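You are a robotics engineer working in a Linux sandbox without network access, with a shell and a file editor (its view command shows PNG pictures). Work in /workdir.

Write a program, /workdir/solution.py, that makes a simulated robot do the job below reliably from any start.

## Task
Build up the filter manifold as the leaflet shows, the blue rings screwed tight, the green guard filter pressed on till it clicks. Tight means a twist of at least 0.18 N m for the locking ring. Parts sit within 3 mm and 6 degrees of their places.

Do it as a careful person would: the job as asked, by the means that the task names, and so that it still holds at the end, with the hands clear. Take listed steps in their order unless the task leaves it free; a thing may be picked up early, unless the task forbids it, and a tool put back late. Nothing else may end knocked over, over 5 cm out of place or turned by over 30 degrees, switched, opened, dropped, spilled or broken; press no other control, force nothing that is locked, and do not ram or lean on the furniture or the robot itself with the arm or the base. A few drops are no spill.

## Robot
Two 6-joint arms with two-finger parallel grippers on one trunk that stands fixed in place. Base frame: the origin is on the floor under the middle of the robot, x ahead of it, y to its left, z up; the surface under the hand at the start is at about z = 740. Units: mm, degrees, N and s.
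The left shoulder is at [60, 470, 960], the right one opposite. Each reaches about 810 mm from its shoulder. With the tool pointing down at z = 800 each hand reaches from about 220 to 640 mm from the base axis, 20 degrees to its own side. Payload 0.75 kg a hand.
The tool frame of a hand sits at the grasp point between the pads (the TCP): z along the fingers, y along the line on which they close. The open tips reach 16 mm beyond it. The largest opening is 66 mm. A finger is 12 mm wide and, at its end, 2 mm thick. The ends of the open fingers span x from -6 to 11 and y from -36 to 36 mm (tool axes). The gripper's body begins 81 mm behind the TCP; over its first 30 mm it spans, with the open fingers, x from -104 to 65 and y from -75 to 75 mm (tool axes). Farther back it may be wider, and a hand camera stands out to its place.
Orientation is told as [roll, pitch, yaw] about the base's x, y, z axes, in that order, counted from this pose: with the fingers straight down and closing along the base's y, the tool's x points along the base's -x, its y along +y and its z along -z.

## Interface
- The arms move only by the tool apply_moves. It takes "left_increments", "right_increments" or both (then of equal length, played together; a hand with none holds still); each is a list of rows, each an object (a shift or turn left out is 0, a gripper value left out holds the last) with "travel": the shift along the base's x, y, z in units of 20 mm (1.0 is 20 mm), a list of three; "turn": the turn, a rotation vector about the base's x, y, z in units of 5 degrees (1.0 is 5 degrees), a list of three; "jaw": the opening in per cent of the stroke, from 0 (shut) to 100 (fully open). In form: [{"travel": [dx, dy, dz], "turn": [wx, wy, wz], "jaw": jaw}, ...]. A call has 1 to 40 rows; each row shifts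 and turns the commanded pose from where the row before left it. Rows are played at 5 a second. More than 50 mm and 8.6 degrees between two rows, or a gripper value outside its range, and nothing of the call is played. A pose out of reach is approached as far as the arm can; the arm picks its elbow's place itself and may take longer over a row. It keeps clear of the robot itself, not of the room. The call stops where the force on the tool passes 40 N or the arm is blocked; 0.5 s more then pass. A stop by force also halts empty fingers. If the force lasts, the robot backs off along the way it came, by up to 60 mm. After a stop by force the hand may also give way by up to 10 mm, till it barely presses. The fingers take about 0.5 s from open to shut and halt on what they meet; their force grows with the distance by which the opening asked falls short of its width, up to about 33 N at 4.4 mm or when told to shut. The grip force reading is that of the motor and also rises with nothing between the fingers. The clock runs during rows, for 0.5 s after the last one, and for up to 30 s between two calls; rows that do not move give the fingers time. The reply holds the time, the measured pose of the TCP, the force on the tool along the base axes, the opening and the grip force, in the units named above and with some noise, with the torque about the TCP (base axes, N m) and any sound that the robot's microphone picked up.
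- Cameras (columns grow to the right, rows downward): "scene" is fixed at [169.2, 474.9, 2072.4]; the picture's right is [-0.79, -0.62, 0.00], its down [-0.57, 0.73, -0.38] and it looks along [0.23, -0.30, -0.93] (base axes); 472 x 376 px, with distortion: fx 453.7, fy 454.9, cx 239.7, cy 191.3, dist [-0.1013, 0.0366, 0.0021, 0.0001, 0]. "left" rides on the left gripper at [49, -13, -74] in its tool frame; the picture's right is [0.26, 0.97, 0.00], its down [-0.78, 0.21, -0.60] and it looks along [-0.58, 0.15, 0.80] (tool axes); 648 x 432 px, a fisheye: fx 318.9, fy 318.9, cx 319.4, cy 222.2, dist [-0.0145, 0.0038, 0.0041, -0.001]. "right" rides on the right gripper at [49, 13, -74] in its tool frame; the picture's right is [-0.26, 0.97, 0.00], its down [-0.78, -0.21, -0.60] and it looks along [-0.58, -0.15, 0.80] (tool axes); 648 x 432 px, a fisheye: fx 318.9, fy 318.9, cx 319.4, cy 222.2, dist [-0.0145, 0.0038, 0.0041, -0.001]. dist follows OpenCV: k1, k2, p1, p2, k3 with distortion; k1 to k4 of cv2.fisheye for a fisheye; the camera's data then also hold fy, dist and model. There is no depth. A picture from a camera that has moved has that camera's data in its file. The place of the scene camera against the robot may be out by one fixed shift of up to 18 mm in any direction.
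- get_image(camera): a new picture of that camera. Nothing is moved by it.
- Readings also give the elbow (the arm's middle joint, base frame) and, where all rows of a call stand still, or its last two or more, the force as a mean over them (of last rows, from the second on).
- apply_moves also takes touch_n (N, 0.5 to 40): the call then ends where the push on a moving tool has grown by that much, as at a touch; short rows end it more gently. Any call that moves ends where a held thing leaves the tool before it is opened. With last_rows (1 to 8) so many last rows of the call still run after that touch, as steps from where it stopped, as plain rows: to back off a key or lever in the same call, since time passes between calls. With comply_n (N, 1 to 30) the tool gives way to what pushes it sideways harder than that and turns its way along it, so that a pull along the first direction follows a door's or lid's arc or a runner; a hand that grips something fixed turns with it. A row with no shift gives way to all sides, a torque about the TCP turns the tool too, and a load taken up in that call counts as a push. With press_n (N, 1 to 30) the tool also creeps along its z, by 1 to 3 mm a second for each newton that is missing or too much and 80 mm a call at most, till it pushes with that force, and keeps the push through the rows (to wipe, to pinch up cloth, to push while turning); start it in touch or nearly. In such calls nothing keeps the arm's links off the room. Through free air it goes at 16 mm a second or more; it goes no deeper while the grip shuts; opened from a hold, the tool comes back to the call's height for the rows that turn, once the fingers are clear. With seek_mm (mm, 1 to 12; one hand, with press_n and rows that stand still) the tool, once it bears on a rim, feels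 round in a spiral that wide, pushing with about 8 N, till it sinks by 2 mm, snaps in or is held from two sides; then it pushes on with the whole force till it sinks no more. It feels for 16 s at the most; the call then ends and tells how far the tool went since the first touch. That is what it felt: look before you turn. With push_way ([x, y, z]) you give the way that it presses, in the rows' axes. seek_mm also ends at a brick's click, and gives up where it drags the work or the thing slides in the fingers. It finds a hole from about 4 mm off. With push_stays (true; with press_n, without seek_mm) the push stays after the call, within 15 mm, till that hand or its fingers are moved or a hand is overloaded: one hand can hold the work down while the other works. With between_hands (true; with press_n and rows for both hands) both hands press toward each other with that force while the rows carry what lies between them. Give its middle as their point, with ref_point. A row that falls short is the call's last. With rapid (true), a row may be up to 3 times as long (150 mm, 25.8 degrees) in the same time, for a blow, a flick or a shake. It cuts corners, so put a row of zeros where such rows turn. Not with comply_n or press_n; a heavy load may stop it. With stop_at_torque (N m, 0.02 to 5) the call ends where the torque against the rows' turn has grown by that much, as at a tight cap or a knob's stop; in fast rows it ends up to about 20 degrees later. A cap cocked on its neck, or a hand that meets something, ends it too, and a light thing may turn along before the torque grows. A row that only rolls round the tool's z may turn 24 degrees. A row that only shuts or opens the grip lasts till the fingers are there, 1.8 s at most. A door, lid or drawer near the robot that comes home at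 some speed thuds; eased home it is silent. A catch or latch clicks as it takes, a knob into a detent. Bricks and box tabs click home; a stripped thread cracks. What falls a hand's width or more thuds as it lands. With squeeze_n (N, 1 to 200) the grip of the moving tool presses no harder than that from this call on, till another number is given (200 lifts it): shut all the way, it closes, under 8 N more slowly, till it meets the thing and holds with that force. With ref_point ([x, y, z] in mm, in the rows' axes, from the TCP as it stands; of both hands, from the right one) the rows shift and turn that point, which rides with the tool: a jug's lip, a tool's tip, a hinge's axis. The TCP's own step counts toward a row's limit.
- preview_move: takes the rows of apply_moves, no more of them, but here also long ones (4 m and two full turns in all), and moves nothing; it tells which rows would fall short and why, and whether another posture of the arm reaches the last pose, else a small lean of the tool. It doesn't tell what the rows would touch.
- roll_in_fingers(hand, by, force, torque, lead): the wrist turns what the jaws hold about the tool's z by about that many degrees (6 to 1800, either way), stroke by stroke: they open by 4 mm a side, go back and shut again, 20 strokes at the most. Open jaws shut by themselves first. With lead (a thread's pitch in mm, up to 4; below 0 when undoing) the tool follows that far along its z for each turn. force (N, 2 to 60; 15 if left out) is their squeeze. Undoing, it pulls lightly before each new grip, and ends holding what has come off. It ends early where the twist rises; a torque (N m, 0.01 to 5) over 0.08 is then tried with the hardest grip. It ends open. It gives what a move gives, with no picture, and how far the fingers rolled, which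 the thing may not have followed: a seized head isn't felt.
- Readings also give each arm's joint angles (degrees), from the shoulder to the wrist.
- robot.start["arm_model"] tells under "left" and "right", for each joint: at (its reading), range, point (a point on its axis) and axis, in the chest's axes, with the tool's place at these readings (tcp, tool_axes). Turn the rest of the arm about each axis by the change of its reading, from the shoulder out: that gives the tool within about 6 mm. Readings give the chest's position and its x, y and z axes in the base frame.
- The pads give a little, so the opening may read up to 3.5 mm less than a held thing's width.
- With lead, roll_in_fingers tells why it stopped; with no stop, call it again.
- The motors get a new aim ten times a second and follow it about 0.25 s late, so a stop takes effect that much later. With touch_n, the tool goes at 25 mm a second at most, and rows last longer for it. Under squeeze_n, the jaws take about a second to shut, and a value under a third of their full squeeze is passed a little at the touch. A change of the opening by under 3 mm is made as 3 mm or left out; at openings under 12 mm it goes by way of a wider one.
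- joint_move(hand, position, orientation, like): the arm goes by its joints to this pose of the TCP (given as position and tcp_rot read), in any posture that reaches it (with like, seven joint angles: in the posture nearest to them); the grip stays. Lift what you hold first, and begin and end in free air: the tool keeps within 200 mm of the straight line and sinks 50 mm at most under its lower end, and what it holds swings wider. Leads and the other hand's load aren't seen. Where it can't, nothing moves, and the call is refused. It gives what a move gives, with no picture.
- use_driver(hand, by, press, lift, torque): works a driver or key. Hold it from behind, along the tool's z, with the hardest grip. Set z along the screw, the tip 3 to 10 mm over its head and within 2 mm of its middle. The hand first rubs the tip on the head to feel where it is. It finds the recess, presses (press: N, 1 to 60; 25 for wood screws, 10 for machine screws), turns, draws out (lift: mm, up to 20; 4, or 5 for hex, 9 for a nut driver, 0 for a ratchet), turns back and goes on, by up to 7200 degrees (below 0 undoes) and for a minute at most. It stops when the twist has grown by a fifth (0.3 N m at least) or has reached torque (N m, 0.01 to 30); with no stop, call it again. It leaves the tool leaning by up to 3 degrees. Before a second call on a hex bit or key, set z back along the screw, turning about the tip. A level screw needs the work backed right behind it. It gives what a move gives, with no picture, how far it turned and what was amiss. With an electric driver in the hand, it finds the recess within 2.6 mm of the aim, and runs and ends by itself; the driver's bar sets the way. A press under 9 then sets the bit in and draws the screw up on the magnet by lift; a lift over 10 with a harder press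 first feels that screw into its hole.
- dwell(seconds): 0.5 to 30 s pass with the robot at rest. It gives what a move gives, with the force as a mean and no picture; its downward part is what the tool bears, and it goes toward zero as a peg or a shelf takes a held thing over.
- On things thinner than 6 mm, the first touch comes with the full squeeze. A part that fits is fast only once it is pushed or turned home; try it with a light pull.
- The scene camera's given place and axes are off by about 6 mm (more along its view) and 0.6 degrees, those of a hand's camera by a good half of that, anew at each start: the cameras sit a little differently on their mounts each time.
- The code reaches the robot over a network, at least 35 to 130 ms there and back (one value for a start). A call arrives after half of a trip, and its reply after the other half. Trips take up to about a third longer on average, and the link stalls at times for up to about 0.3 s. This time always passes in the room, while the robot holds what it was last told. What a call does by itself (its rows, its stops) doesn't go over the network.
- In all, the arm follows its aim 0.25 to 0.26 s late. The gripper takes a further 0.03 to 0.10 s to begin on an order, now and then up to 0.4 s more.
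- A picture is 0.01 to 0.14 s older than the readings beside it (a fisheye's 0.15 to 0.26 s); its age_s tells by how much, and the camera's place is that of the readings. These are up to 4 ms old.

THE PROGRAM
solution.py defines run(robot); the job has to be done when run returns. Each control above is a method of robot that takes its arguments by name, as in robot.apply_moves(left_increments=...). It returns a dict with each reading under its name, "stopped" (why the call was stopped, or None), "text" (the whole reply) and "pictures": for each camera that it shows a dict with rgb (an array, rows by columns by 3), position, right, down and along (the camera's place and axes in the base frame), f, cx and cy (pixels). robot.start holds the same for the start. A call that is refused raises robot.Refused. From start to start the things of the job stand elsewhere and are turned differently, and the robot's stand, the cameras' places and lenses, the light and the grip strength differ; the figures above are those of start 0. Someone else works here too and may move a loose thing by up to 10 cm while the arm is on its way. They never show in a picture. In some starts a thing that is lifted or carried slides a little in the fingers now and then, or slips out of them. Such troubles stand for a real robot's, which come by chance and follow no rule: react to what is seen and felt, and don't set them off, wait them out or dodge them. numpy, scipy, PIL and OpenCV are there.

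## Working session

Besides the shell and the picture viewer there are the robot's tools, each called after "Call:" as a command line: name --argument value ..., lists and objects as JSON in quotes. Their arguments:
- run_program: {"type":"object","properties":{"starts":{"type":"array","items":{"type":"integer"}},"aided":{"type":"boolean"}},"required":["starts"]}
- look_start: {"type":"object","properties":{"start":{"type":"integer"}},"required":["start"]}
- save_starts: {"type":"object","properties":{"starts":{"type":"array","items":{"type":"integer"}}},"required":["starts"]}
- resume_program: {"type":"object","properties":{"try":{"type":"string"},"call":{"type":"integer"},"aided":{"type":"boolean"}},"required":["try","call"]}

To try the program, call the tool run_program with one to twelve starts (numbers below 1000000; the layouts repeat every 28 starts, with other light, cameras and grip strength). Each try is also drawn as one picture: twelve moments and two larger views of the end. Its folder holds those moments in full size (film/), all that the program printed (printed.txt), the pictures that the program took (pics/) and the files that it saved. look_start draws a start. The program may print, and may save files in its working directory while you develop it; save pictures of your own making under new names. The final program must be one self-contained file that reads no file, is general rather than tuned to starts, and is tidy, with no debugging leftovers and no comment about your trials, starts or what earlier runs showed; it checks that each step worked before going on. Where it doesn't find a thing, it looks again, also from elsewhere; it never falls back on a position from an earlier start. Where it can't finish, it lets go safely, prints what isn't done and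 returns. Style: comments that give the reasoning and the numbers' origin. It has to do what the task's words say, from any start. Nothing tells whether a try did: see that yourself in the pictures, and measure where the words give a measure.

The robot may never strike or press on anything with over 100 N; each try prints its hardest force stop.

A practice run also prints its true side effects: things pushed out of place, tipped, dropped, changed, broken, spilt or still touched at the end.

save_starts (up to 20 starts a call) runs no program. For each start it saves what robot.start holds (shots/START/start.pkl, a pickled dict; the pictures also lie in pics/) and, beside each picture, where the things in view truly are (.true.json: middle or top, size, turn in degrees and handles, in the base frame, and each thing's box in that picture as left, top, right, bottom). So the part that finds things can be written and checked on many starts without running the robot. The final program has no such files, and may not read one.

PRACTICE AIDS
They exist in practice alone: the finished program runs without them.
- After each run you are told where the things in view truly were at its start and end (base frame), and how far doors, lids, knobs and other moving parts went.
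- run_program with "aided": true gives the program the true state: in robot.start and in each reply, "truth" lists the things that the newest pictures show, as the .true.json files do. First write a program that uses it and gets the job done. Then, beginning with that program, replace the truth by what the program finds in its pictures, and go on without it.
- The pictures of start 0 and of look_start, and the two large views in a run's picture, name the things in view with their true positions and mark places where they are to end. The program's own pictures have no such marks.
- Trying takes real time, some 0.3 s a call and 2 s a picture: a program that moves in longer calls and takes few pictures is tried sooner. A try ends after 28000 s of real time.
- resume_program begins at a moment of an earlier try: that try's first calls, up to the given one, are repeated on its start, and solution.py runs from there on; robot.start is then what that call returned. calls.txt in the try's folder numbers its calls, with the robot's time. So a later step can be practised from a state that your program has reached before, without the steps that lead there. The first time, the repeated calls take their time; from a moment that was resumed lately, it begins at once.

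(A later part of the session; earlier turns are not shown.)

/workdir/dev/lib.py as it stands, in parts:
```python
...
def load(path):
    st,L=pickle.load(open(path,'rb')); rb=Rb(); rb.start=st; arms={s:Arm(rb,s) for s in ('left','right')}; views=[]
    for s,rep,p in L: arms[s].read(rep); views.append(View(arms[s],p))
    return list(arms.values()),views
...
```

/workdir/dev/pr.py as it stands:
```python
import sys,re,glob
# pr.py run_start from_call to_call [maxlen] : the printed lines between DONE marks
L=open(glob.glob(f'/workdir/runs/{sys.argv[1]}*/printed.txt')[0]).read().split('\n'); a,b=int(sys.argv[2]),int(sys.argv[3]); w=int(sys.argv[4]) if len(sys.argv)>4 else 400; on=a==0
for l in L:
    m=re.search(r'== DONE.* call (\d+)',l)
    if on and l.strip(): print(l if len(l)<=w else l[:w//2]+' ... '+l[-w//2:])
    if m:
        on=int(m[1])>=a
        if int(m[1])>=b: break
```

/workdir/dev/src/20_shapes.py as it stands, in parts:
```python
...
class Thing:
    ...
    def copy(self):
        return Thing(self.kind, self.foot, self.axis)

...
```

```bash
cd /workdir/dev; python3 pr.py 043_start59 660 5000 330 | sed -n '/STROKES/,$p' | head -22; python3 pr.py 043_start69 500 800 200 | grep -a "stroke\|STROKES" | head -16; python3 - <<'EOF'
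import pickle,numpy as np
np.set_printoptions(precision=1,suppress=True,linewidth=200)
L=pickle.load(open('/workdir/runs/043_start59/calls.pkl','rb'))
c=np.zeros(3); on=False
for n,k,kw,r in L[-30:]:
    if k!='apply_moves' or 'left_increments' not in kw: continue
    d=sum(np.array(x.get('travel',[0,0,0]))*20 for x in kw['left_increments']); c=c+d
    p=np.array(r['left_position'])
    if not on: c=p.copy(); on=True
    print(n,len(kw['left_increments']),'d',d,'cmd-p',c-p,'p',p,'F',np.array(r['left_contact_force']),'q',np.array(r['left_joint angles'])[[0,1,3,4,5,6]],r['left_gripper_width'],r['stopped'] or '')
EOF
```

```text
STROKES left slant 1 120.00 6.84
hover [ 0.4  0.5 -0.3] deg 0.5 0.73
(-2.0 -1.0 8.2|-8)(-1.6 0.1 2.6|-7)(-0.5 -0.1 1.8|-5)(-0.8 -0.1 1.7|-4)(-0.3 -0.1 1.6|-3)(0.0 -0.1 1.6|-3)(0.0 -0.1 1.6|-2)(0.0 -0.1 1.5|-2)(0.0 -0.1 1.5|-2)(0.0 -0.1 1.4|-3)(0.0 -0.1 1.9|-3)(0.0 -0.1 1.9|-2)(0.3 -0.1 1.3|-4) stroke [ 0.3 -0.4  1. ] 57.80 [-0.4 -0.1 -0.1] [-14.    0.4   8.5]
(-5.1 0.5 -8.9|-7)(-0.1 0.1 -1.3|-1) stroke [ 0.4 -0.6 -0.2] 57.80 [-0.3 -0.6 -1.4] [-15.6   0.7   7.5]
(1.9 -0.4 11.4|-0)(-0.4 -1.0 0.4|-7) stroke [-0.6 -1.2 -0.2] 57.80 [ 0.2 -1.  -1.8] [-13.   -0.6  11. ]
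(-0.2 2.0 3.3|-0)(-0.5 -1.6 1.4|-1)(0.3 -1.2 0.6|-0) stroke [ 0.5 -1.3  0.6] 58.30 [-0.2 -0.8 -0.4] [-14.8   0.1  10.1]
(-1.5 1.2 -8.1|-8)(-0.6 1.3 -1.6|-6) stroke [-0.4 -0.6 -1. ] 57.80 [-0.2 -0.  -2.2] [-12.9  -0.6   8. ]
(-2.7 2.4 -6.3|-6)(-1.2 -0.2 -3.2|-4)(-1.1 0.1 -2.2|-4) stroke [-1.   0.  -2.1] 57.50 [-0.4 -0.6 -3.3] [-11.6  -0.8   5.4]
trying again: out of the left arm's reach
STROKES left slant 1 120.00 6.80
hover [-0.2 -0.7 -1. ] deg 0.3 0.69
(-2.9 1.0 9.3|-9)(-0.4 0.1 5.2|-5)(-0.2 -0.1 1.0|-4)(-0.3 -0.1 1.5|-4) stroke [-0.3 -0.3  1.5] 57.80 [0.2 3.1 1.8] [-4.5 -0.3  3.6]
(-1.0 2.2 -9.0|-7)(0.3 1.2 -1.2|-5) stroke [0.9 0.3 0. ] 57.80 [-0.6  3.3  0.2] [-12.5   1.3   4.7]
(-1.9 2.2 -8.8|-7)(2.1 0.4 1.2|-3)(0.7 0.3 3.5|-5)(1.1 0.4 1.7|-7)(-1.0 0.4 -3.5|-9)(-1.1 0.5 -3.3|-7)(-1.0 0.4 -3.0|-6)(-0.7 0.3 -2.6|-7)(0.7 0.3 0.7|-4) stroke [0.7 0.  1.1] 58.10 [-0.3  2.7  1.3] [-0.8 -0.3  9. ]
(-1.5 1.8 -6.2|-6)(1.0 -0.1 -0.5|-3) stroke [ 1.1  0.  -0.3] 58.30 [0.3 2.1 0.5] [-12.7   0.3   4.5]
(-0.3 1.6 -8.5|-7)(1.0 1.0 0.3|-6) stroke [1.2 0.7 0.9] 57.50 [1.6 2.  1.1] [19.  -0.9 12.5]
(4.4 -6.4 7.6|2)(4.5 -6.0 7.6|1)(2.9 -4.1 8.2|-2)(3.1 -3.4 8.2|0)(2.6 -2.4 8.4|-1)(1.6 -1.7 8.6|1)(1.8 -1.7 8.2|2)(3.1 -2.2 7.8|4)(3.7 -2.4 7.3|6)(1.4 -1.4 8.0|4)(1.3 -1.0 8.2|3)(1.6 -0.3 8.4|4)(1.2 -0.2 8.5|2)(1.3 0.2 8.6|4) stroke [ 2.3  1.6 10. ] 50.00trying again: the fingers missed the ring
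STROKES left slant 1 120.00 6.65
hover [ 1.2 -0.3 -0.8] deg 1.2 0.71
(-0.1 1.3 13.2|0)(-0.2 0.7 4.6|-0)(0.0 0.7 2.4|-1)(-0.1 0.6 2.1|-0)(-0.1 0.7 1.9|-0)(-0.1 0.5 1.7|-0)(-0.3 0.5 1.5|-1)(-0.3 0.5 2.0|-1)(-0.4 0.4 1.8|-0)(-0.5 0.4 1.6|-1)(-1.5 0.5 0.6|1)(-0.3 0.1 1.8|-1)(-0.2 0.1 1.7|-2)(-0.2 0.1 1.6|-1)(0.3 0.0 1.5|-1) stroke [0.4 0.3 1.4] 57.80 [0.  0.7 1.6] [10.7  0.5 13.2]
(3.5 -9.9 6.2|0)(3.6 -8.8 6.2|2)(3.0 -4.7 7.8|-1)(3.3 -3.8 7.7|1)(3.0 -3.4 7.7|0)(2.4 -2.8 7.9|2)(2.2 -2.5 7.8|2)(0.4 16.5 3.4|-1)(0.2 11.0 2.9|-1)(-0.3 6.2 2.4|0)(-0.8 4.5 1.4|-2)(-0.6 1.8 0.6|1)(0.6 0.9 2.5|-1)(1.2 -0.0 1.7|0) stroke [-0.6  0.5  1.9] 57.80 [0.6 0.9 2.2] [-14.1  -0.4   8.7]
(5.0 -5.3 7.6|0)(3.2 -4.6 7.9|-4)(2.6 -4.3 8.1|-3)(1.6 -3.3 8.5|-1)(2.2 -3.5 8.1|1)(2.3 -3.5 7.6|2)(2.6 -3.7 7.2|3)(3.7 -4.0 6.8|4)(3.1 -3.9 7.0|3)(2.8 -3.6 7.0|3)(2.4 -3.4 7.2|5)(0.7 -2.5 7.7|4)(0.8 -1.8 8.0|4)(0.9 -1.2 8.4|4) stroke [1.1 0.8 9.9] 49.70trying again: the fingers missed the ring
STROKES left slant 1 120.00 4.90
(-2.2 -2.1 14.1|-0)(-1.2 0.2 2.2|-1)(-0.4 -0.2 -0.3|-0)(-0.4 -0.2 0.2|-0) stroke [-0.3 -0.1  0.1] 57.20 [1.7 4.4 0.3] [-4.4  1.6  2.9]
(0.5 0.1 -4.1|-6)(1.4 0.1 0.2|-6) stroke [ 1.4 -0.4  1.5] 58.00 [0.9 4.3 0.1] [-2.9  1.   6.2]
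(1.1 2.5 -5.2|-7)(2.1 1.4 0.2|-5)(0.5 0.5 -1.4|-9) stroke [ 0.2 -0.4 -1.1] 58.00 [ 0.3  5.7 -0.9] [-2.5  1.4  1.5]
(-0.6 2.0 -5.2|-6)(-0.1 0.3 -0.6|-7) stroke [0.7 0.3 0. ] 57.80 [ 0.4  5.2 -1. ] [2.8 0.3 5.5]
(0.9 2.5 -6.0|-6)(-0.7 -2.3 -4.3|-9)(0.8 -0.3 0.4|-6) stroke [1.4 0.7 2.2] 57.40 [1.  5.5 1. ] [-3.6  1.6  6.8]
(0.2 0.4 -6.1|-7)(0.9 0.6 -0.8|-7) stroke [ 1.   0.3 -0.1] 58.00 [ 0.5  5.5 -0.3] [-0.7  1.2  7.5]
STROKES left slant 8 120.00 4.95
STROKES left slant 0 120.00 6.82
(-0.9 -2.6 8.0|-9)(-1.5 0.2 2.3|-7)(-0.2 0.3 0.9|-6)(-0.2 0.3 1.4|-6) stroke [-0.2 -0.1  1.6] 57.20 [0.8 5.1 1.6] [6.1 0.6 2.2]
(0.2 1.2 -4.1|-6)(-0.2 -0.7 -3.8|-7)(-0.3 -0.8 -3.5|-9)(-0.2 -0.5 0.5|-8) stroke [-1.  -0.9  0.8] 57.80 [0.9 6.7 0.1] [20.8  1.3 10.1]
(3.6 -0.5 8.2|-0)(1.4 0.7 5.1|-2)(0.8 0.8 3.1|-3)(-0.9 0.9 -1.6|-4) stroke [-0.8 -0.2 -1.8] 57.80 [-0.3  7.6 -1.5] [-12.6   0.4   2.7]
(-0.5 3.1 -7.5|-7)(0.4 0.5 -0.8|-5) stroke [ 0.6  0.2 -0.3] 58.00 [ 1.1  5.6 -0.6] [8.5 1.  7. ]
(-0.9 3.2 -12.8|-9)(0.6 -0.1 -1.2|-5) stroke [ 0.7 -0.3 -0.7] 58.00 [ 0.6  6.3 -1. ] [12.   0.4  6.5]
(-0.7 3.1 -6.8|-6)(-2.3 1.5 -6.5|-8)(1.7 0.5 1.3|-3)(0.8 0.3 2.1|-5)(0.2 0.3 0.9|-8) stroke [0.1 0.1 1. ] 57.60 [1.8 4.5 0.7] [-8.4  1.7  2.8]
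STROKES left slant 0 90.00 6.95
883 2 d [ 0.3 -3.   6.6] cmd-p [0. 0. 0.] p [441.9  41.1 857.7] F [-5.5  6.6 -4.9] q [ 49.   54.   41.9  -2.   84.6 -22.6] 65.9 
884 1 d [ 0.5 -0.2  2.9] cmd-p [ 0.   0.7 -1.3] p [442.4  40.2 861.9] F [-5.6  8.3 -3.2] q [ 49.   54.   41.1  -2.   85.3 -22.6] 65.9 
885 1 d [0 0 0] cmd-p [ 0.1  1.2 -3.7] p [442.3  39.7 864.3] F [ 0.7 -2.  -1.5] q [ 49.2  54.   40.7  -2.4  85.7 -22.4] 57.8 
886 26 d [ -7.7  10.2 -21.8] cmd-p [ -2.3   5.6 -23.2] p [437.   45.5 862. ] F [-5.3  5.5 11.4] q [  48.6   54.8   39.5   -0.6   88.8 -142.6] 57.8 
887 2 d [ 1.9 -3.1 15.4] cmd-p [ 0.1  2.7 -8.3] p [436.5  45.3 862.5] F [-15.1  16.   -3.5] q [  48.3   58.7   32.     0.5   94.9 -142.9] 57.8 
888 1 d [0 0 0] cmd-p [ 0.1  2.6 -5.1] p [436.5  45.4 859.3] F [  9.5 -11.2   1.3] q [  48.3   58.7   32.5    0.5   94.4 -142.9] 65.9 
889 27 d [ 5.4 -5.4  4.2] cmd-p [-0.4  0.6  4.9] p [442.4  42.  853.5] F [ 12.4 -14.   -2.3] q [ 48.9  54.1  42.5  -2.1  84.  -22.6] 65.9 
890 2 d [ 0.5 -1.9  5.9] cmd-p [-0.5 -0.4  3.4] p [443.   41.1 860.9] F [-3.4  2.4 -3.9] q [ 49.   54.1  41.   -2.1  85.4 -22.6] 65.9 
891 1 d [0 0 0] cmd-p [0.9 1.2 1.4] p [441.6  39.5 862.9] F [ 2.9 -2.7 -0.4] q [ 49.2  54.1  40.8  -2.2  85.6 -22.6] 57.2 
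892 25 d [ -6.5  11.5 -23.9] cmd-p [ -2.    6.9 -22.2] p [438.   45.3 862.6] F [-10.9  11.5   5.1] q [  48.5   55.1   38.9   -0.4   89.1 -143. ] 57.2 
893 3 d [ 2.9 -3.3 16. ] cmd-p [ 0.3  4.5 -6.7] p [438.6  44.4 863.1] F [-13.1  14.6  -1. ] q [  48.    58.7   31.9    0.8   94.5 -143.3] 57.2 
894 1 d [0 0 0] cmd-p [ 0.7  3.  -8.1] p [438.2  45.9 864.5] F [-12.8  13.1  -2.1] q [  47.9   58.7   31.5    0.9   95.2 -143.3] 65.9 
895 27 d [ 4.7 -6.5 -0.9] cmd-p [0.4 0.2 4.8] p [443.2  42.2 850.7] F [ 1.5 -0.8 -4.5] q [ 49.   54.9  41.6  -2.5  84.5 -22.7] 65.9 
896 2 d [ 0.  -2.5  7.6] cmd-p [-0.5 -0.3  1.2] p [444.1  40.2 861.9] F [-4.7  6.8 -3.4] q [ 49.1  54.9  39.4  -2.5  86.4 -22.6] 65.9 
897 1 d [-0.7  0.   3.6] cmd-p [-0.9  0.   2.1] p [443.8  39.9 864.6] F [-2.7  4.4 -3.6] q [ 49.1  54.9  38.9  -2.5  87.1 -22.6] 65.9 
898 1 d [-1.3  1.2 -1.8] cmd-p [-0.8  0.5  3.8] p [442.4  40.6 861.1] F [ 16.7 -19.9  -1.7] q [ 49.2  54.7  40.   -2.5  86.3 -22.6] 65.9 
899 1 d [0 0 0] cmd-p [-0.2  0.9  3.1] p [441.8  40.2 861.8] F [ 5.6 -6.8 -0.9] q [ 49.3  54.6  40.   -2.6  86.3 -22.5] 58.1 
900 25 d [ -6.   10.4 -23.9] cmd-p [ -2.1   6.3 -20.3] p [437.7  45.2 861.3] F [ 0.6 -1.3  7.3] q [  48.5   55.3   38.7   -0.4   89.3 -142.6] 58.1 
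901 2 d [ 2.6 -3.4 14.7] cmd-p [ 0.6  4.3 -6.9] p [437.6  43.8 862.6] F [-16.   16.4   0.5] q [  48.2   59.2   30.9    0.8   95.3 -142.8] 58.1 
902 1 d [0 0 0] cmd-p [  0.4   4.6 -10.7] p [437.8  43.5 866.4] F [-13.9  15.9  -1.1] q [  48.1   59.6   29.4    1.    96.4 -142.7] 65.9 
903 27 d [ 4.2 -4.3 -2.1] cmd-p [-0.2 -0.1  4. ] p [442.6  43.9 849.6] F [-0.6  0.5 -4.1] q [ 48.9  53.9  43.7  -2.3  83.1 -22.6] 65.9 
904 2 d [-0.5 -2.8  6.5] cmd-p [ 0.1 -0.2  3.2] p [441.8  41.2 856.9] F [-3.9  5.6 -3.7] q [ 49.1  53.9  42.3  -2.3  84.4 -22.5] 65.9 
905 1 d [ 0.5 -0.1  2.4] cmd-p [ 0.3 -0.2  2. ] p [442.1  41.1 860.5] F [-3.7  4.4 -3.8] q [ 49.1  53.9  41.6  -2.3  85.  -22.4] 65.9 
906 1 d [0 0 0] cmd-p [1.1 1.7 0.6] p [441.3  39.2 861.9] F [ 7.  -8.4  0. ] q [ 49.3  53.8  41.4  -2.4  85.  -22.4] 58.1 
907 25 d [ -6.6  11.3 -20.2] cmd-p [  0.3   6.5 -19.3] p [435.5  45.7 861.6] F [-11.   11.3   3.4] q [  48.5   54.9   39.5   -0.2   89.2 -143. ] 58.1 
908 2 d [ 0.4 -2.9 15. ] cmd-p [ 0.6  3.3 -7.7] p [435.6  46.  865. ] F [-13.7  15.4  -4.5] q [  48.1   58.7   31.5    1.1   95.8 -143.1] 58.1 
909 1 d [0 0 0] cmd-p [  0.4   3.5 -11.4] p [435.8  45.8 868.7] F [-14.9  17.1  -1.1] q [  48.    59.2   29.9    1.2   97.  -143.1] 65.9 
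910 7 d [ 2.3 -0.4 24.5] cmd-p [ 2.7  0.7 10.1] p [435.8  48.2 871.7] F [-6.2  6.2  0.8] q [  47.5   66.6   14.9    2.5  107.3 -142.6] 65.9 
911 30 d [ 8.8 -7.1 62.6] cmd-p [ 4.9 -1.6  9.7] p [442.4  43.4 934.7] F [-1.7  1.5 -1.5] q [  47.3   61.1   13.2    2.7  107.7 -142.4] 65.9 
```

```bash
cd /workdir; ls; ls dev; ls dev/src; wc -l dev/src/*.py; cat dev/src/10_arm.py dev/src/70_hand.py
```

```text
__pycache__
dev
pics
runs
shots
solution.py
start0
ba2.pkl
base0.py
build.py
d_run.py
d_state.py
fing.py
ident.py
kin0.py
lib.py
off.py
plot.py
pr.py
sm.py
src
t_a.py
t_id.py
t_job.py
t_move.py
t_seek.py
t_survey.py
t_x.py
vs.py
x_common.py
10_arm.py
20_shapes.py
30_vision.py
40_calib.py
45_find.py
50_plan.py
60_bench.py
70_hand.py
75_parts.py
77_moves.py
80_ring.py
90_job.py
   334 dev/src/10_arm.py
   210 dev/src/20_shapes.py
   239 dev/src/30_vision.py
   170 dev/src/40_calib.py
   137 dev/src/45_find.py
   172 dev/src/50_plan.py
   257 dev/src/60_bench.py
    87 dev/src/70_hand.py
   273 dev/src/75_parts.py
   141 dev/src/77_moves.py
   195 dev/src/80_ring.py
   130 dev/src/90_job.py
  2345 total
import collections
import contextlib
import functools
import itertools

import cv2
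import numpy as np
from scipy.ndimage import map_coordinates
from scipy.optimize import least_squares
from scipy.spatial import ConvexHull
from scipy.spatial.transform import Rotation

DEG = np.pi / 180
UP = np.array([0.0, 0.0, 1.0])
TABLE = 740.0  # the bench top; the arms are calibrated against it, so it is 740 by definition


class Trouble(Exception):
    """A step did not work; the caller looks again and tries anew."""


class Unseen(Trouble):
    """No arm can get a view of a place."""


# ----------------------------------------------------------------------------- geometry

def unit(v):
    return v / (np.linalg.norm(v, axis=-1, keepdims=True) + 1e-12)


def angle(a, b):
    return np.arccos(np.clip((a * b).sum(-1), -1, 1))


def about(axis, turn):
    """Rotation matrices about x, y or z (0, 1, 2) for any array of angles."""
    turn = np.asarray(turn, float)
    i, j = (axis + 1) % 3, (axis + 2) % 3
    R = np.zeros(turn.shape + (3, 3))
    R[..., axis, axis] = 1
    R[..., i, i] = R[..., j, j] = np.cos(turn)
    R[..., j, i], R[..., i, j] = np.sin(turn), -np.sin(turn)
    return R


def spin(vector):
    return Rotation.from_rotvec(vector).as_matrix()


def spin_between(R_from, R_to):
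    return Rotation.from_matrix(R_to @ np.swapaxes(R_from, -1, -2)).as_rotvec()


def nearest_rotation(M):
    u, _, vt = np.linalg.svd(M)
    return u @ vt


def frame_of(axis):
    """A frame with z along the axis and y level."""
    y = np.cross(UP, axis)
    y = unit(y) if np.linalg.norm(y) > 0.05 else unit(np.cross(axis, [1.0, 0, 0]))
    return np.array([np.cross(y, axis), y, axis]).T


# ----------------------------------------------------------------------------- arms

# Link lengths and joint ranges are those of robot.start["arm_model"]. The joints are waist,
# shoulder, elbow, forearm roll, wrist pitch and wrist roll. The elbow keeps 17 degrees from
# straight and the wrist 14 from straight, where the robot's own controller stalls.
UPPER_ARM, FOREARM, HAND = np.array([60.0, 0, 300]), 300.0, 199.7
LOWEST = np.array([-120, -90, 28, -120, 14, -168]) * DEG
HIGHEST = np.array([120, 66, 170, 120, 121, 168]) * DEG
TOOL_IN_HAND = np.array([[0, 0, 1.0], [0, 1, 0], [-1, 0, 0]])
DOWN = np.diag([-1.0, 1, -1])  # the tool at roll, pitch and yaw 0

STIFFNESS = np.array([65.0, 250, 230, 35, 85, 10])  # N m per rad, from pushing on the bench
FRICTION_SHOWN = 0.55  # the share of a joint's friction that shows in the force reading
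IDLE_TORQUE = np.array([0, -0.06, -0.03, 0, 0, 0])  # what it shows at rest, per N m on the shoulder
TRUST_FELT = np.array([0, 0.2, 0.2, 0, 0.3, 0])  # for the other joints it is too noisy
CUBE = np.array(list(itertools.product(np.linspace(-1, 1, 11), repeat=3)))
# Samples of the chance errors in a step: the command is rounded (0.4 mm), and friction varies.
JITTER = np.linalg.qr(np.random.default_rng(0).normal(size=(9, 9)))[0] * 3 * np.r_[[0.4] * 3, [0.12] * 6]
JITTER = np.vstack([JITTER, -JITTER])

# What the calibration finds for each arm, and the spread to expect of it (mm, rad, rad per N m).
ZERO, SHIFT, LEAN, FLEX = slice(0, 6), slice(6, 9), slice(9, 11), slice(11, 15)
LENS_SHIFT, LENS_TURN = slice(15, 18), slice(18, 21)
ERROR_SPREAD = np.r_[[2.5 * DEG] * 6, [4.0] * 3, [0.5 * DEG] * 2,
                     np.array([0.1, 0.1, 0.3, 0.4]) * DEG, 3.2, 2.0, 3.5, [0.25 * DEG] * 3]


def links(q):
    """Elbow, wrist and TCP (from the shoulder), the tool's axes and the joints' axes."""
    upper = about(2, q[..., 0]) @ about(1, q[..., 1])
    fore = upper @ about(1, q[..., 2] - np.pi / 2)
    rolled = fore @ about(0, q[..., 3])
    hand = rolled @ about(1, q[..., 4]) @ about(0, q[..., 5])
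    elbow = upper @ UPPER_ARM
    wrist = elbow + FOREARM * fore[..., 0]
    axes = np.stack([UP + 0 * elbow, upper[..., 1], upper[..., 1], fore[..., 0], rolled[..., 1],
                     hand[..., 0]], -2)
    return elbow, wrist, wrist + HAND * hand[..., 0], hand @ TOOL_IN_HAND, axes


def solve_joints(p, R):
    """Elbow-up joints for tool poses given from the shoulder; NaN beyond reach."""
    wrist = p - HAND * R[..., 2]
    d, upper = np.linalg.norm(wrist, axis=-1), np.linalg.norm(UPPER_ARM)
    crank = np.arctan2(UPPER_ARM[0], UPPER_ARM[2])
    with np.errstate(invalid="ignore"):
        rise = np.arccos((upper ** 2 + d ** 2 - FOREARM ** 2) / (2 * upper * d))
        bend = np.arccos((upper ** 2 + FOREARM ** 2 - d ** 2) / (2 * upper * FOREARM))
    waist = np.arctan2(wrist[..., 1], wrist[..., 0])
    shoulder = np.arctan2(np.hypot(wrist[..., 0], wrist[..., 1]), wrist[..., 2]) - rise - crank
    elbow = np.pi - bend + crank
    fore = about(2, waist) @ about(1, shoulder + elbow - np.pi / 2)
    M = np.swapaxes(fore, -1, -2) @ R @ TOOL_IN_HAND.T
    return np.stack([waist, shoulder, elbow, np.arctan2(M[..., 1, 0], -M[..., 2, 0]),
                     np.arccos(np.clip(M[..., 0, 0], -1, 1)),
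                     np.arctan2(M[..., 0, 1], M[..., 0, 2])], -1)


def weight_torques(q):
    """Rough torques (N m) of the arm's weight on shoulder, elbow, forearm roll and wrist pitch."""
    elbow, wrist, tcp, _, axes = links(q)
    hand = 9.0 * 0.45 * (tcp - wrist)  # about 9 N a link, near its middle
    fore = hand + 9.0 * 1.5 * (wrist - elbow)
    moments = np.stack([fore + 9.0 * 2.5 * elbow, fore, hand, hand], -2)
    return (np.cross(moments, -UP) * axes[..., 1:5, :]).sum(-1) / 1000


def friction(q):
    """How far each joint trails its command while it slides, measured by stepping the command.

    The shoulder's gear binds the more, the more weight it bears."""
    return np.array([0.16, 0.15 + 0.078 * abs(weight_torques(q)[0]), 0.47, 0.14, 0.19, 0.15]) * DEG


class Arm:
    """One arm. Joint values are always those that the motors read; poses are true ones."""

    def __init__(self, robot, side):
        self.robot, self.side = robot, side
        self.sign = 1 if side == "left" else -1
        self.shoulder = np.array([60.0, 470 * self.sign, 960])
        # The hand camera as the task gives it, with the digits that the pictures' data add.
        self.lens = np.array([48.5, -12.85 * self.sign, -73.7])
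        self.lens_axes = nearest_rotation(np.array([[0.2559 * self.sign, 0.9667, 0],
                                                    [-0.7759, 0.2053 * self.sign, -0.5966],
                                                    [-0.5767, 0.1528 * self.sign, 0.8025]]).T)
        self.error = np.zeros(len(ERROR_SPREAD))
        self.lag = np.zeros(6)  # how far the command is thought to be ahead of each joint
        self.load = None  # the part in the fingers, in the tool's frame
        self.sounds = []
        self.other = None
        self.read(robot.start)

    def read(self, reply):
        side = self.side
        R = Rotation.from_euler("xyz", reply[side + "_tcp_rot"], degrees=True).as_matrix() @ DOWN
        self.q = solve_joints(np.array(reply[side + "_position"]) - self.shoulder, R)
        self.width = float(reply[side + "_gripper_width"])
        self.reply = reply

    def _base(self, error):
        return self.shoulder + error[SHIFT], spin([*error[LEAN], 0])

    def tool(self, q=None, error=None):
        """True place and axes of the tool."""
        error = self.error if error is None else error
        q = (self.q if q is None else q) + error[ZERO]
        q[..., 1:5] += error[FLEX] * weight_torques(q)
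        origin, lean = self._base(error)
        _, _, p, R, _ = links(q)
        return origin + p @ lean.T, lean @ R

    def camera(self, q, error=None):
        error = self.error if error is None else error
        p, R = self.tool(q, error)
        return (p + R @ (self.lens + error[LENS_SHIFT]),
                R @ spin(error[LENS_TURN]) @ self.lens_axes)

    def joints(self, p, R, slack=0.0):
        """Joint readings that put the tool truly there; NaN where the arm can't."""
        origin, lean = self._base(self.error)
        bent = solve_joints((p - origin) @ lean, lean.T @ R)
        q = bent.copy()
        for _ in range(2):
            q[..., 1:5] = bent[..., 1:5] - self.error[FLEX] * weight_torques(q)
        q -= self.error[ZERO]
        return np.where(((q >= LOWEST - slack) & (q <= HIGHEST + slack)).all(-1, keepdims=True), q, np.nan)

    def call(self, rows, **options):
        try:
            self.read(self.robot.apply_moves(**{self.side + "_increments": rows}, **options))
        except self.robot.Refused as refusal:
            raise Trouble("a move was refused: %s" % refusal)
        command = self.other.q + self.other.lag  # it stays, even if the other arm has been pushed
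        self.other.read(self.reply)
        self.other.lag = command - self.other.q
        self.sounds.append(str(self.reply.get("heard")))
        if self.load is not None and self.width < 0.55 * GRIPS[self.load.kind].width:
            kind, self.load = self.load.kind, None
            raise Trouble("the %s slipped out of the fingers" % kind)
        return self.reply

    def play(self, commands, turning=True, jaw=None, **options):
        """Take the command through these joint sets, one a row; gives why it stopped, if it did."""
        if not np.isfinite(commands).all():
            raise Trouble("out of the %s arm's reach" % self.side)
        way = [self.q + self.lag]
        for command in commands:  # a row may shift by 50 mm and turn by 8.6 degrees at most
            _, _, p, R, _ = links(np.array([way[-1], command]))
            count = max(np.linalg.norm(p[1] - p[0]) / 46, np.linalg.norm(spin_between(*R)) / (8 * DEG))
            way += list(np.linspace(way[-1], command, int(count) + 2)[1:])
        _, _, p, R, _ = links(np.array(way))
        # The robot rounds each row's shift to 0.1 mm; rounding the sum keeps that from adding up.
        rows = [{"travel": (shift / 20).tolist()} for shift in np.diff(np.round(p - p[0], 1), axis=0)]
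        for row, turn in zip(rows, spin_between(R[:-1], R[1:]) if turning else ()):
            row["turn"] = (turn / (5 * DEG)).tolist()
        if jaw is not None:
            rows[0]["jaw"] = float(np.clip(jaw / 0.66, 0, 100))
        for first in range(0, len(rows), 40):
            self.lag = np.zeros(6)  # a stop or a slip sets the command back to where the arm is
            stopped = self.call(rows[first:first + 40], **options)["stopped"]
            if stopped:
                return stopped
        self.lag = commands[-1] - self.q
        return None

    def follow(self, legs, jaw=None, rest=True, force=0.0, **options):
        """Go through (joints, mm per row) legs, the command leading each joint by its friction.

        To come to rest the lead is taken back at the end, so that no joint creeps on. With a
        force, the tool bears down with that on what it holds."""
        if not np.isfinite([goal for goal, _ in legs]).all():
            raise Trouble("out of the %s arm's reach" % self.side)
        start, commands = self.q, []
        for goal, step in legs:
            _, _, p, R, _ = links(np.linspace(start, goal, 5))
            count = 4 * max(np.linalg.norm(np.diff(p, axis=0), axis=1).max() / step,
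                            np.linalg.norm(spin_between(R[:-1], R[1:]), axis=1).max()
                            / (min(step, 18) * 0.36 * DEG))
            # The command's jitter does the last quarter of it.
            lead = 0.75 * np.clip((goal - start) / (0.3 * DEG), -1, 1) * friction(goal)
            lead += self.yielding(goal, PINCH, force)
            commands += list(np.linspace(start, goal, int(count) + 2)[1:] + lead)
            slid, start = np.abs(goal - start) > 1.2 * DEG, goal
        stopped = self.play(commands + [commands[-1]] * (1 + rest) + [start] * rest, jaw=jaw, **options)
        if stopped:
            raise Trouble("the %s arm was stopped: %s" % (self.side, stopped))
        if not force:
            # The arm's sag changes on the way, so the command is now best known from where the
            # joints that slid have come to rest, and from the torques.
            self.lag = np.clip(np.where(slid, lead * (not rest), self.lag), -friction(self.q), friction(self.q))
            self.lag += 2.5 * TRUST_FELT * (self.felt() - self.lag)

    def nudge(self, point, way, force=0.0):
        """Move a point that rides with the tool by a short way, and bear down on it with this force.

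        A joint only slides once its command is more than its friction away, and till then the
        others move the tool astray. So the shift of the command is chosen by what all the joints
        will make of it. It is not turned, which would more than double its jitter."""
        levers, band, was = self.levers(point), friction(self.q), self.q
        _, _, (here, p), (axes, R), _ = links(np.array([self.q, self.q + self.lag]))
        ahead = solve_joints(p + way + np.eye(4, 3, -1), R)
        wanted, per_mm = solve_joints(here + way, axes) - self.q, ahead[1:] - ahead[0]
        if not np.isfinite(per_mm + wanted).all():
            raise Trouble("out of the %s arm's reach" % self.side)
        slack = ahead[0] - self.q - self.yielding(self.q, point, force)
        jitter, best = JITTER[:, :3] @ per_mm + JITTER[:, 3:] * band, (wanted - slack)[:3]
        for size in (2.0, 0.5, 0.12):
            shifts = (best + size * DEG * CUBE) @ np.linalg.inv(per_mm[:, :3])
            pull = slack + (shifts @ per_mm)[:, None] + jitter
            slides = pull - 0.96 * np.clip(pull, -band, band)  # within its friction a joint creeps by 4 %
            misses = ((slides - wanted) @ levers * (1, 1, 0.5)) ** 2
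            choice = shifts[(misses.sum(2).mean(1) + 0.002 * (shifts ** 2).sum(1)).argmin()]
            best = choice @ per_mm[:, :3]
        count = int(np.linalg.norm(way) / 8 + np.linalg.norm(choice) / 16) + 1
        stopped = self.play(solve_joints(p + np.linspace(0, way + choice, count + 1)[1:], R), turning=False)
        if stopped:
            raise Trouble("the %s arm was stopped: %s" % (self.side, stopped))
        if self.bearing() < 2:  # the tool is free, so the joints that slid trail by just their friction
            edge = np.where(np.abs(self.q - was) > 0.2 * DEG, np.sign(self.q - was) * band,
                            np.clip(self.lag, -band, band))
            self.lag += 0.5 * (edge - self.lag)
        self.lag += TRUST_FELT * (self.felt() - self.lag)

    def aim(self, command, step):
        """Take the command itself to these joints, whatever the arm does."""
        start = self.q + self.lag
        count = int(np.nan_to_num(np.linalg.norm(links(command)[2] - links(start)[2])) / step) + 2
        return self.play(np.linspace(start, command, count)[1:])

    def at(self, point):
        """Where a point is that rides with the tool."""
        p, R = self.tool()
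        return p + R @ point

    def levers(self, point):
        """How far such a point moves (mm) per radian of each joint."""
        p, R = self.tool(self.q + np.eye(7, 6, -1) * 1e-4)
        places = p + R @ point
        return (places[1:] - places[0]) / 1e-4

    def torques(self):
        """The joints' torques (N m) beyond the arm's weight, worked back from the force reading."""
        elbow, wrist, _, _, axes = links(self.q)
        arms = np.cross(axes, wrist - np.array([0 * elbow, 0 * elbow, elbow, wrist, wrist, wrist]))
        torques = -arms @ self.reply[self.side + "_contact_force"] / 1000 - axes @ self.reply[self.side + "_ft_torque"]
        return torques - IDLE_TORQUE * abs(weight_torques(self.q)[0])

    def felt(self):
        """How far each command is ahead of its joint, going by the torques."""
        torques, band = self.torques(), friction(self.q)
        rubbing = np.clip(torques / (FRICTION_SHOWN * STIFFNESS), -band, band)
        return rubbing + torques / STIFFNESS - FRICTION_SHOWN * rubbing

    def bearing(self):
        """About the force (N) with which the tool bears down: the shoulder's torque beyond its friction."""
        beyond = self.torques()[1] - FRICTION_SHOWN * STIFFNESS[1] * friction(self.q)[1]
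        return -1000 * beyond / self.levers(np.zeros(3))[1, 2]

    def yielding(self, q, point, force):
        """How far the joints give way when such a point bears down with this force."""
        p, R = self.tool(q + np.eye(7, 6, -1) * 1e-4)
        heights = (p + R @ point)[:, 2]
        return force * (heights[0] - heights[1:]) / 1e-4 / 1000 / STIFFNESS

    def sideways(self):
        """The way that the waist moves the hand."""
        return np.array([-np.sin(self.q[0]), np.cos(self.q[0]), 0])
# ----------------------------------------------------------------------------- small moves

def carried(arm):
    """The part in the fingers, in the room's frame."""
    p, R = arm.tool()
    return Thing(arm.load.kind, p + R @ arm.load.foot, R @ arm.load.axis)


def hold(arm, thing):
    """Note where this part sits in the fingers."""
    p, R = arm.tool()
    arm.load.foot, arm.load.axis = (thing.foot - p) @ R, thing.axis @ R


def grip(arm, jaw, squeeze=200):
    arm.call([{"jaw": float(np.clip(jaw / 0.66, 0, 100))}], squeeze_n=squeeze)


def let_go(arm, jaw):
    """Take the push off first, or the freed arm would spring on."""
    arm.aim(arm.q, 8)
    thing, arm.load = arm.load and carried(arm), None
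    grip(arm, jaw)
    return thing


def glide(arm, p, R, step=6.0, **options):
    """Go straight to this tool pose, `step` mm a row."""
    p0, R0 = arm.tool()
    shares = np.linspace(0, 1, int(np.linalg.norm(p - p0) / 30) + 2)[1:, None]
    way = arm.joints(p0 + shares * (p - p0), spin(shares * spin_between(R0, R)) @ R0, slack=8 * DEG)
    arm.follow([(q, step) for q in way], **options)


def shift(arm, way, step=10.0, **options):
    """Go straight by this way, or by as much of it as is within reach."""
    p, R = arm.tool()
    ends = p + np.multiply.outer((1, 0.85, 0.7, 0.5), way)
    glide(arm, ends[np.isfinite(arm.joints(ends, np.array([R] * 4), slack=8 * DEG)).all(1).argmax()], R, step, **options)


def back_off(arm, jaw=None):
    shift(arm, -HOVER * arm.tool()[1][:, 2], jaw=jaw)


def steer(arm, point, goal, within, dip=1.5):
    """Bring a point down onto the goal in short steps, lining it up on the way.

    The joints stick and slip, so each step lands about a millimetre off; the last bit is only
    taken once a step has landed well. It may end `dip` mm too low, or on top of something."""
    for _ in range(14):
        off = goal - arm.at(point)
        say(arm, off, point)  #D
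        lined_up, touching = np.linalg.norm(off[:2]) < within, arm.bearing() > 4
        if lined_up and (-1.5 < off[2] < dip or touching):
            return
        rise = 0.75 * off[2] if lined_up else 0.7 * (off[2] + 1.5)
        arm.nudge(point, np.r_[0.9 * off[:2], max(rise, 1) if touching else rise])


def sink(arm, point, goal, force, stride=5.0, guided=False):
    """Go down till the point is at the goal's height or is held up against this force; gives
    how far it stays above. A part that is guided by a hole is left to find its own way."""
    push = 0
    for _ in range(20):
        off = goal - arm.at(point)
        say(arm, off, point)  #D
        if off[2] > -0.7:
            break
        step = np.clip(-off[2], 2, stride)
        arm.nudge(point, np.r_[off[:2] * (0.3 if guided else 0.8), -step], push)
        if goal[2] - arm.at(point)[2] - off[2] > 0.3 * step:
            push = max(0, push - 1.5)
        elif push < force:
            push = min(push + 3, force)
        elif arm.bearing() > force / 2:
            break
    return arm.at(point)[2] - goal[2]


def press(arm, point, goal, force):
    """Push straight down at the goal: each joint is told to go as much further as it will yield."""
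    R = arm.tool()[1]
    q, deeper = arm.joints(goal - R @ point - np.outer((0, 2), UP), R, slack=1)
    lead = 0.75 * friction(q) * np.clip((deeper - q) / (0.15 * DEG), -1, 1)
    arm.aim(q + lead + arm.yielding(q, point, force), 4)
    say(arm, goal - arm.at(point), point)  #D
```

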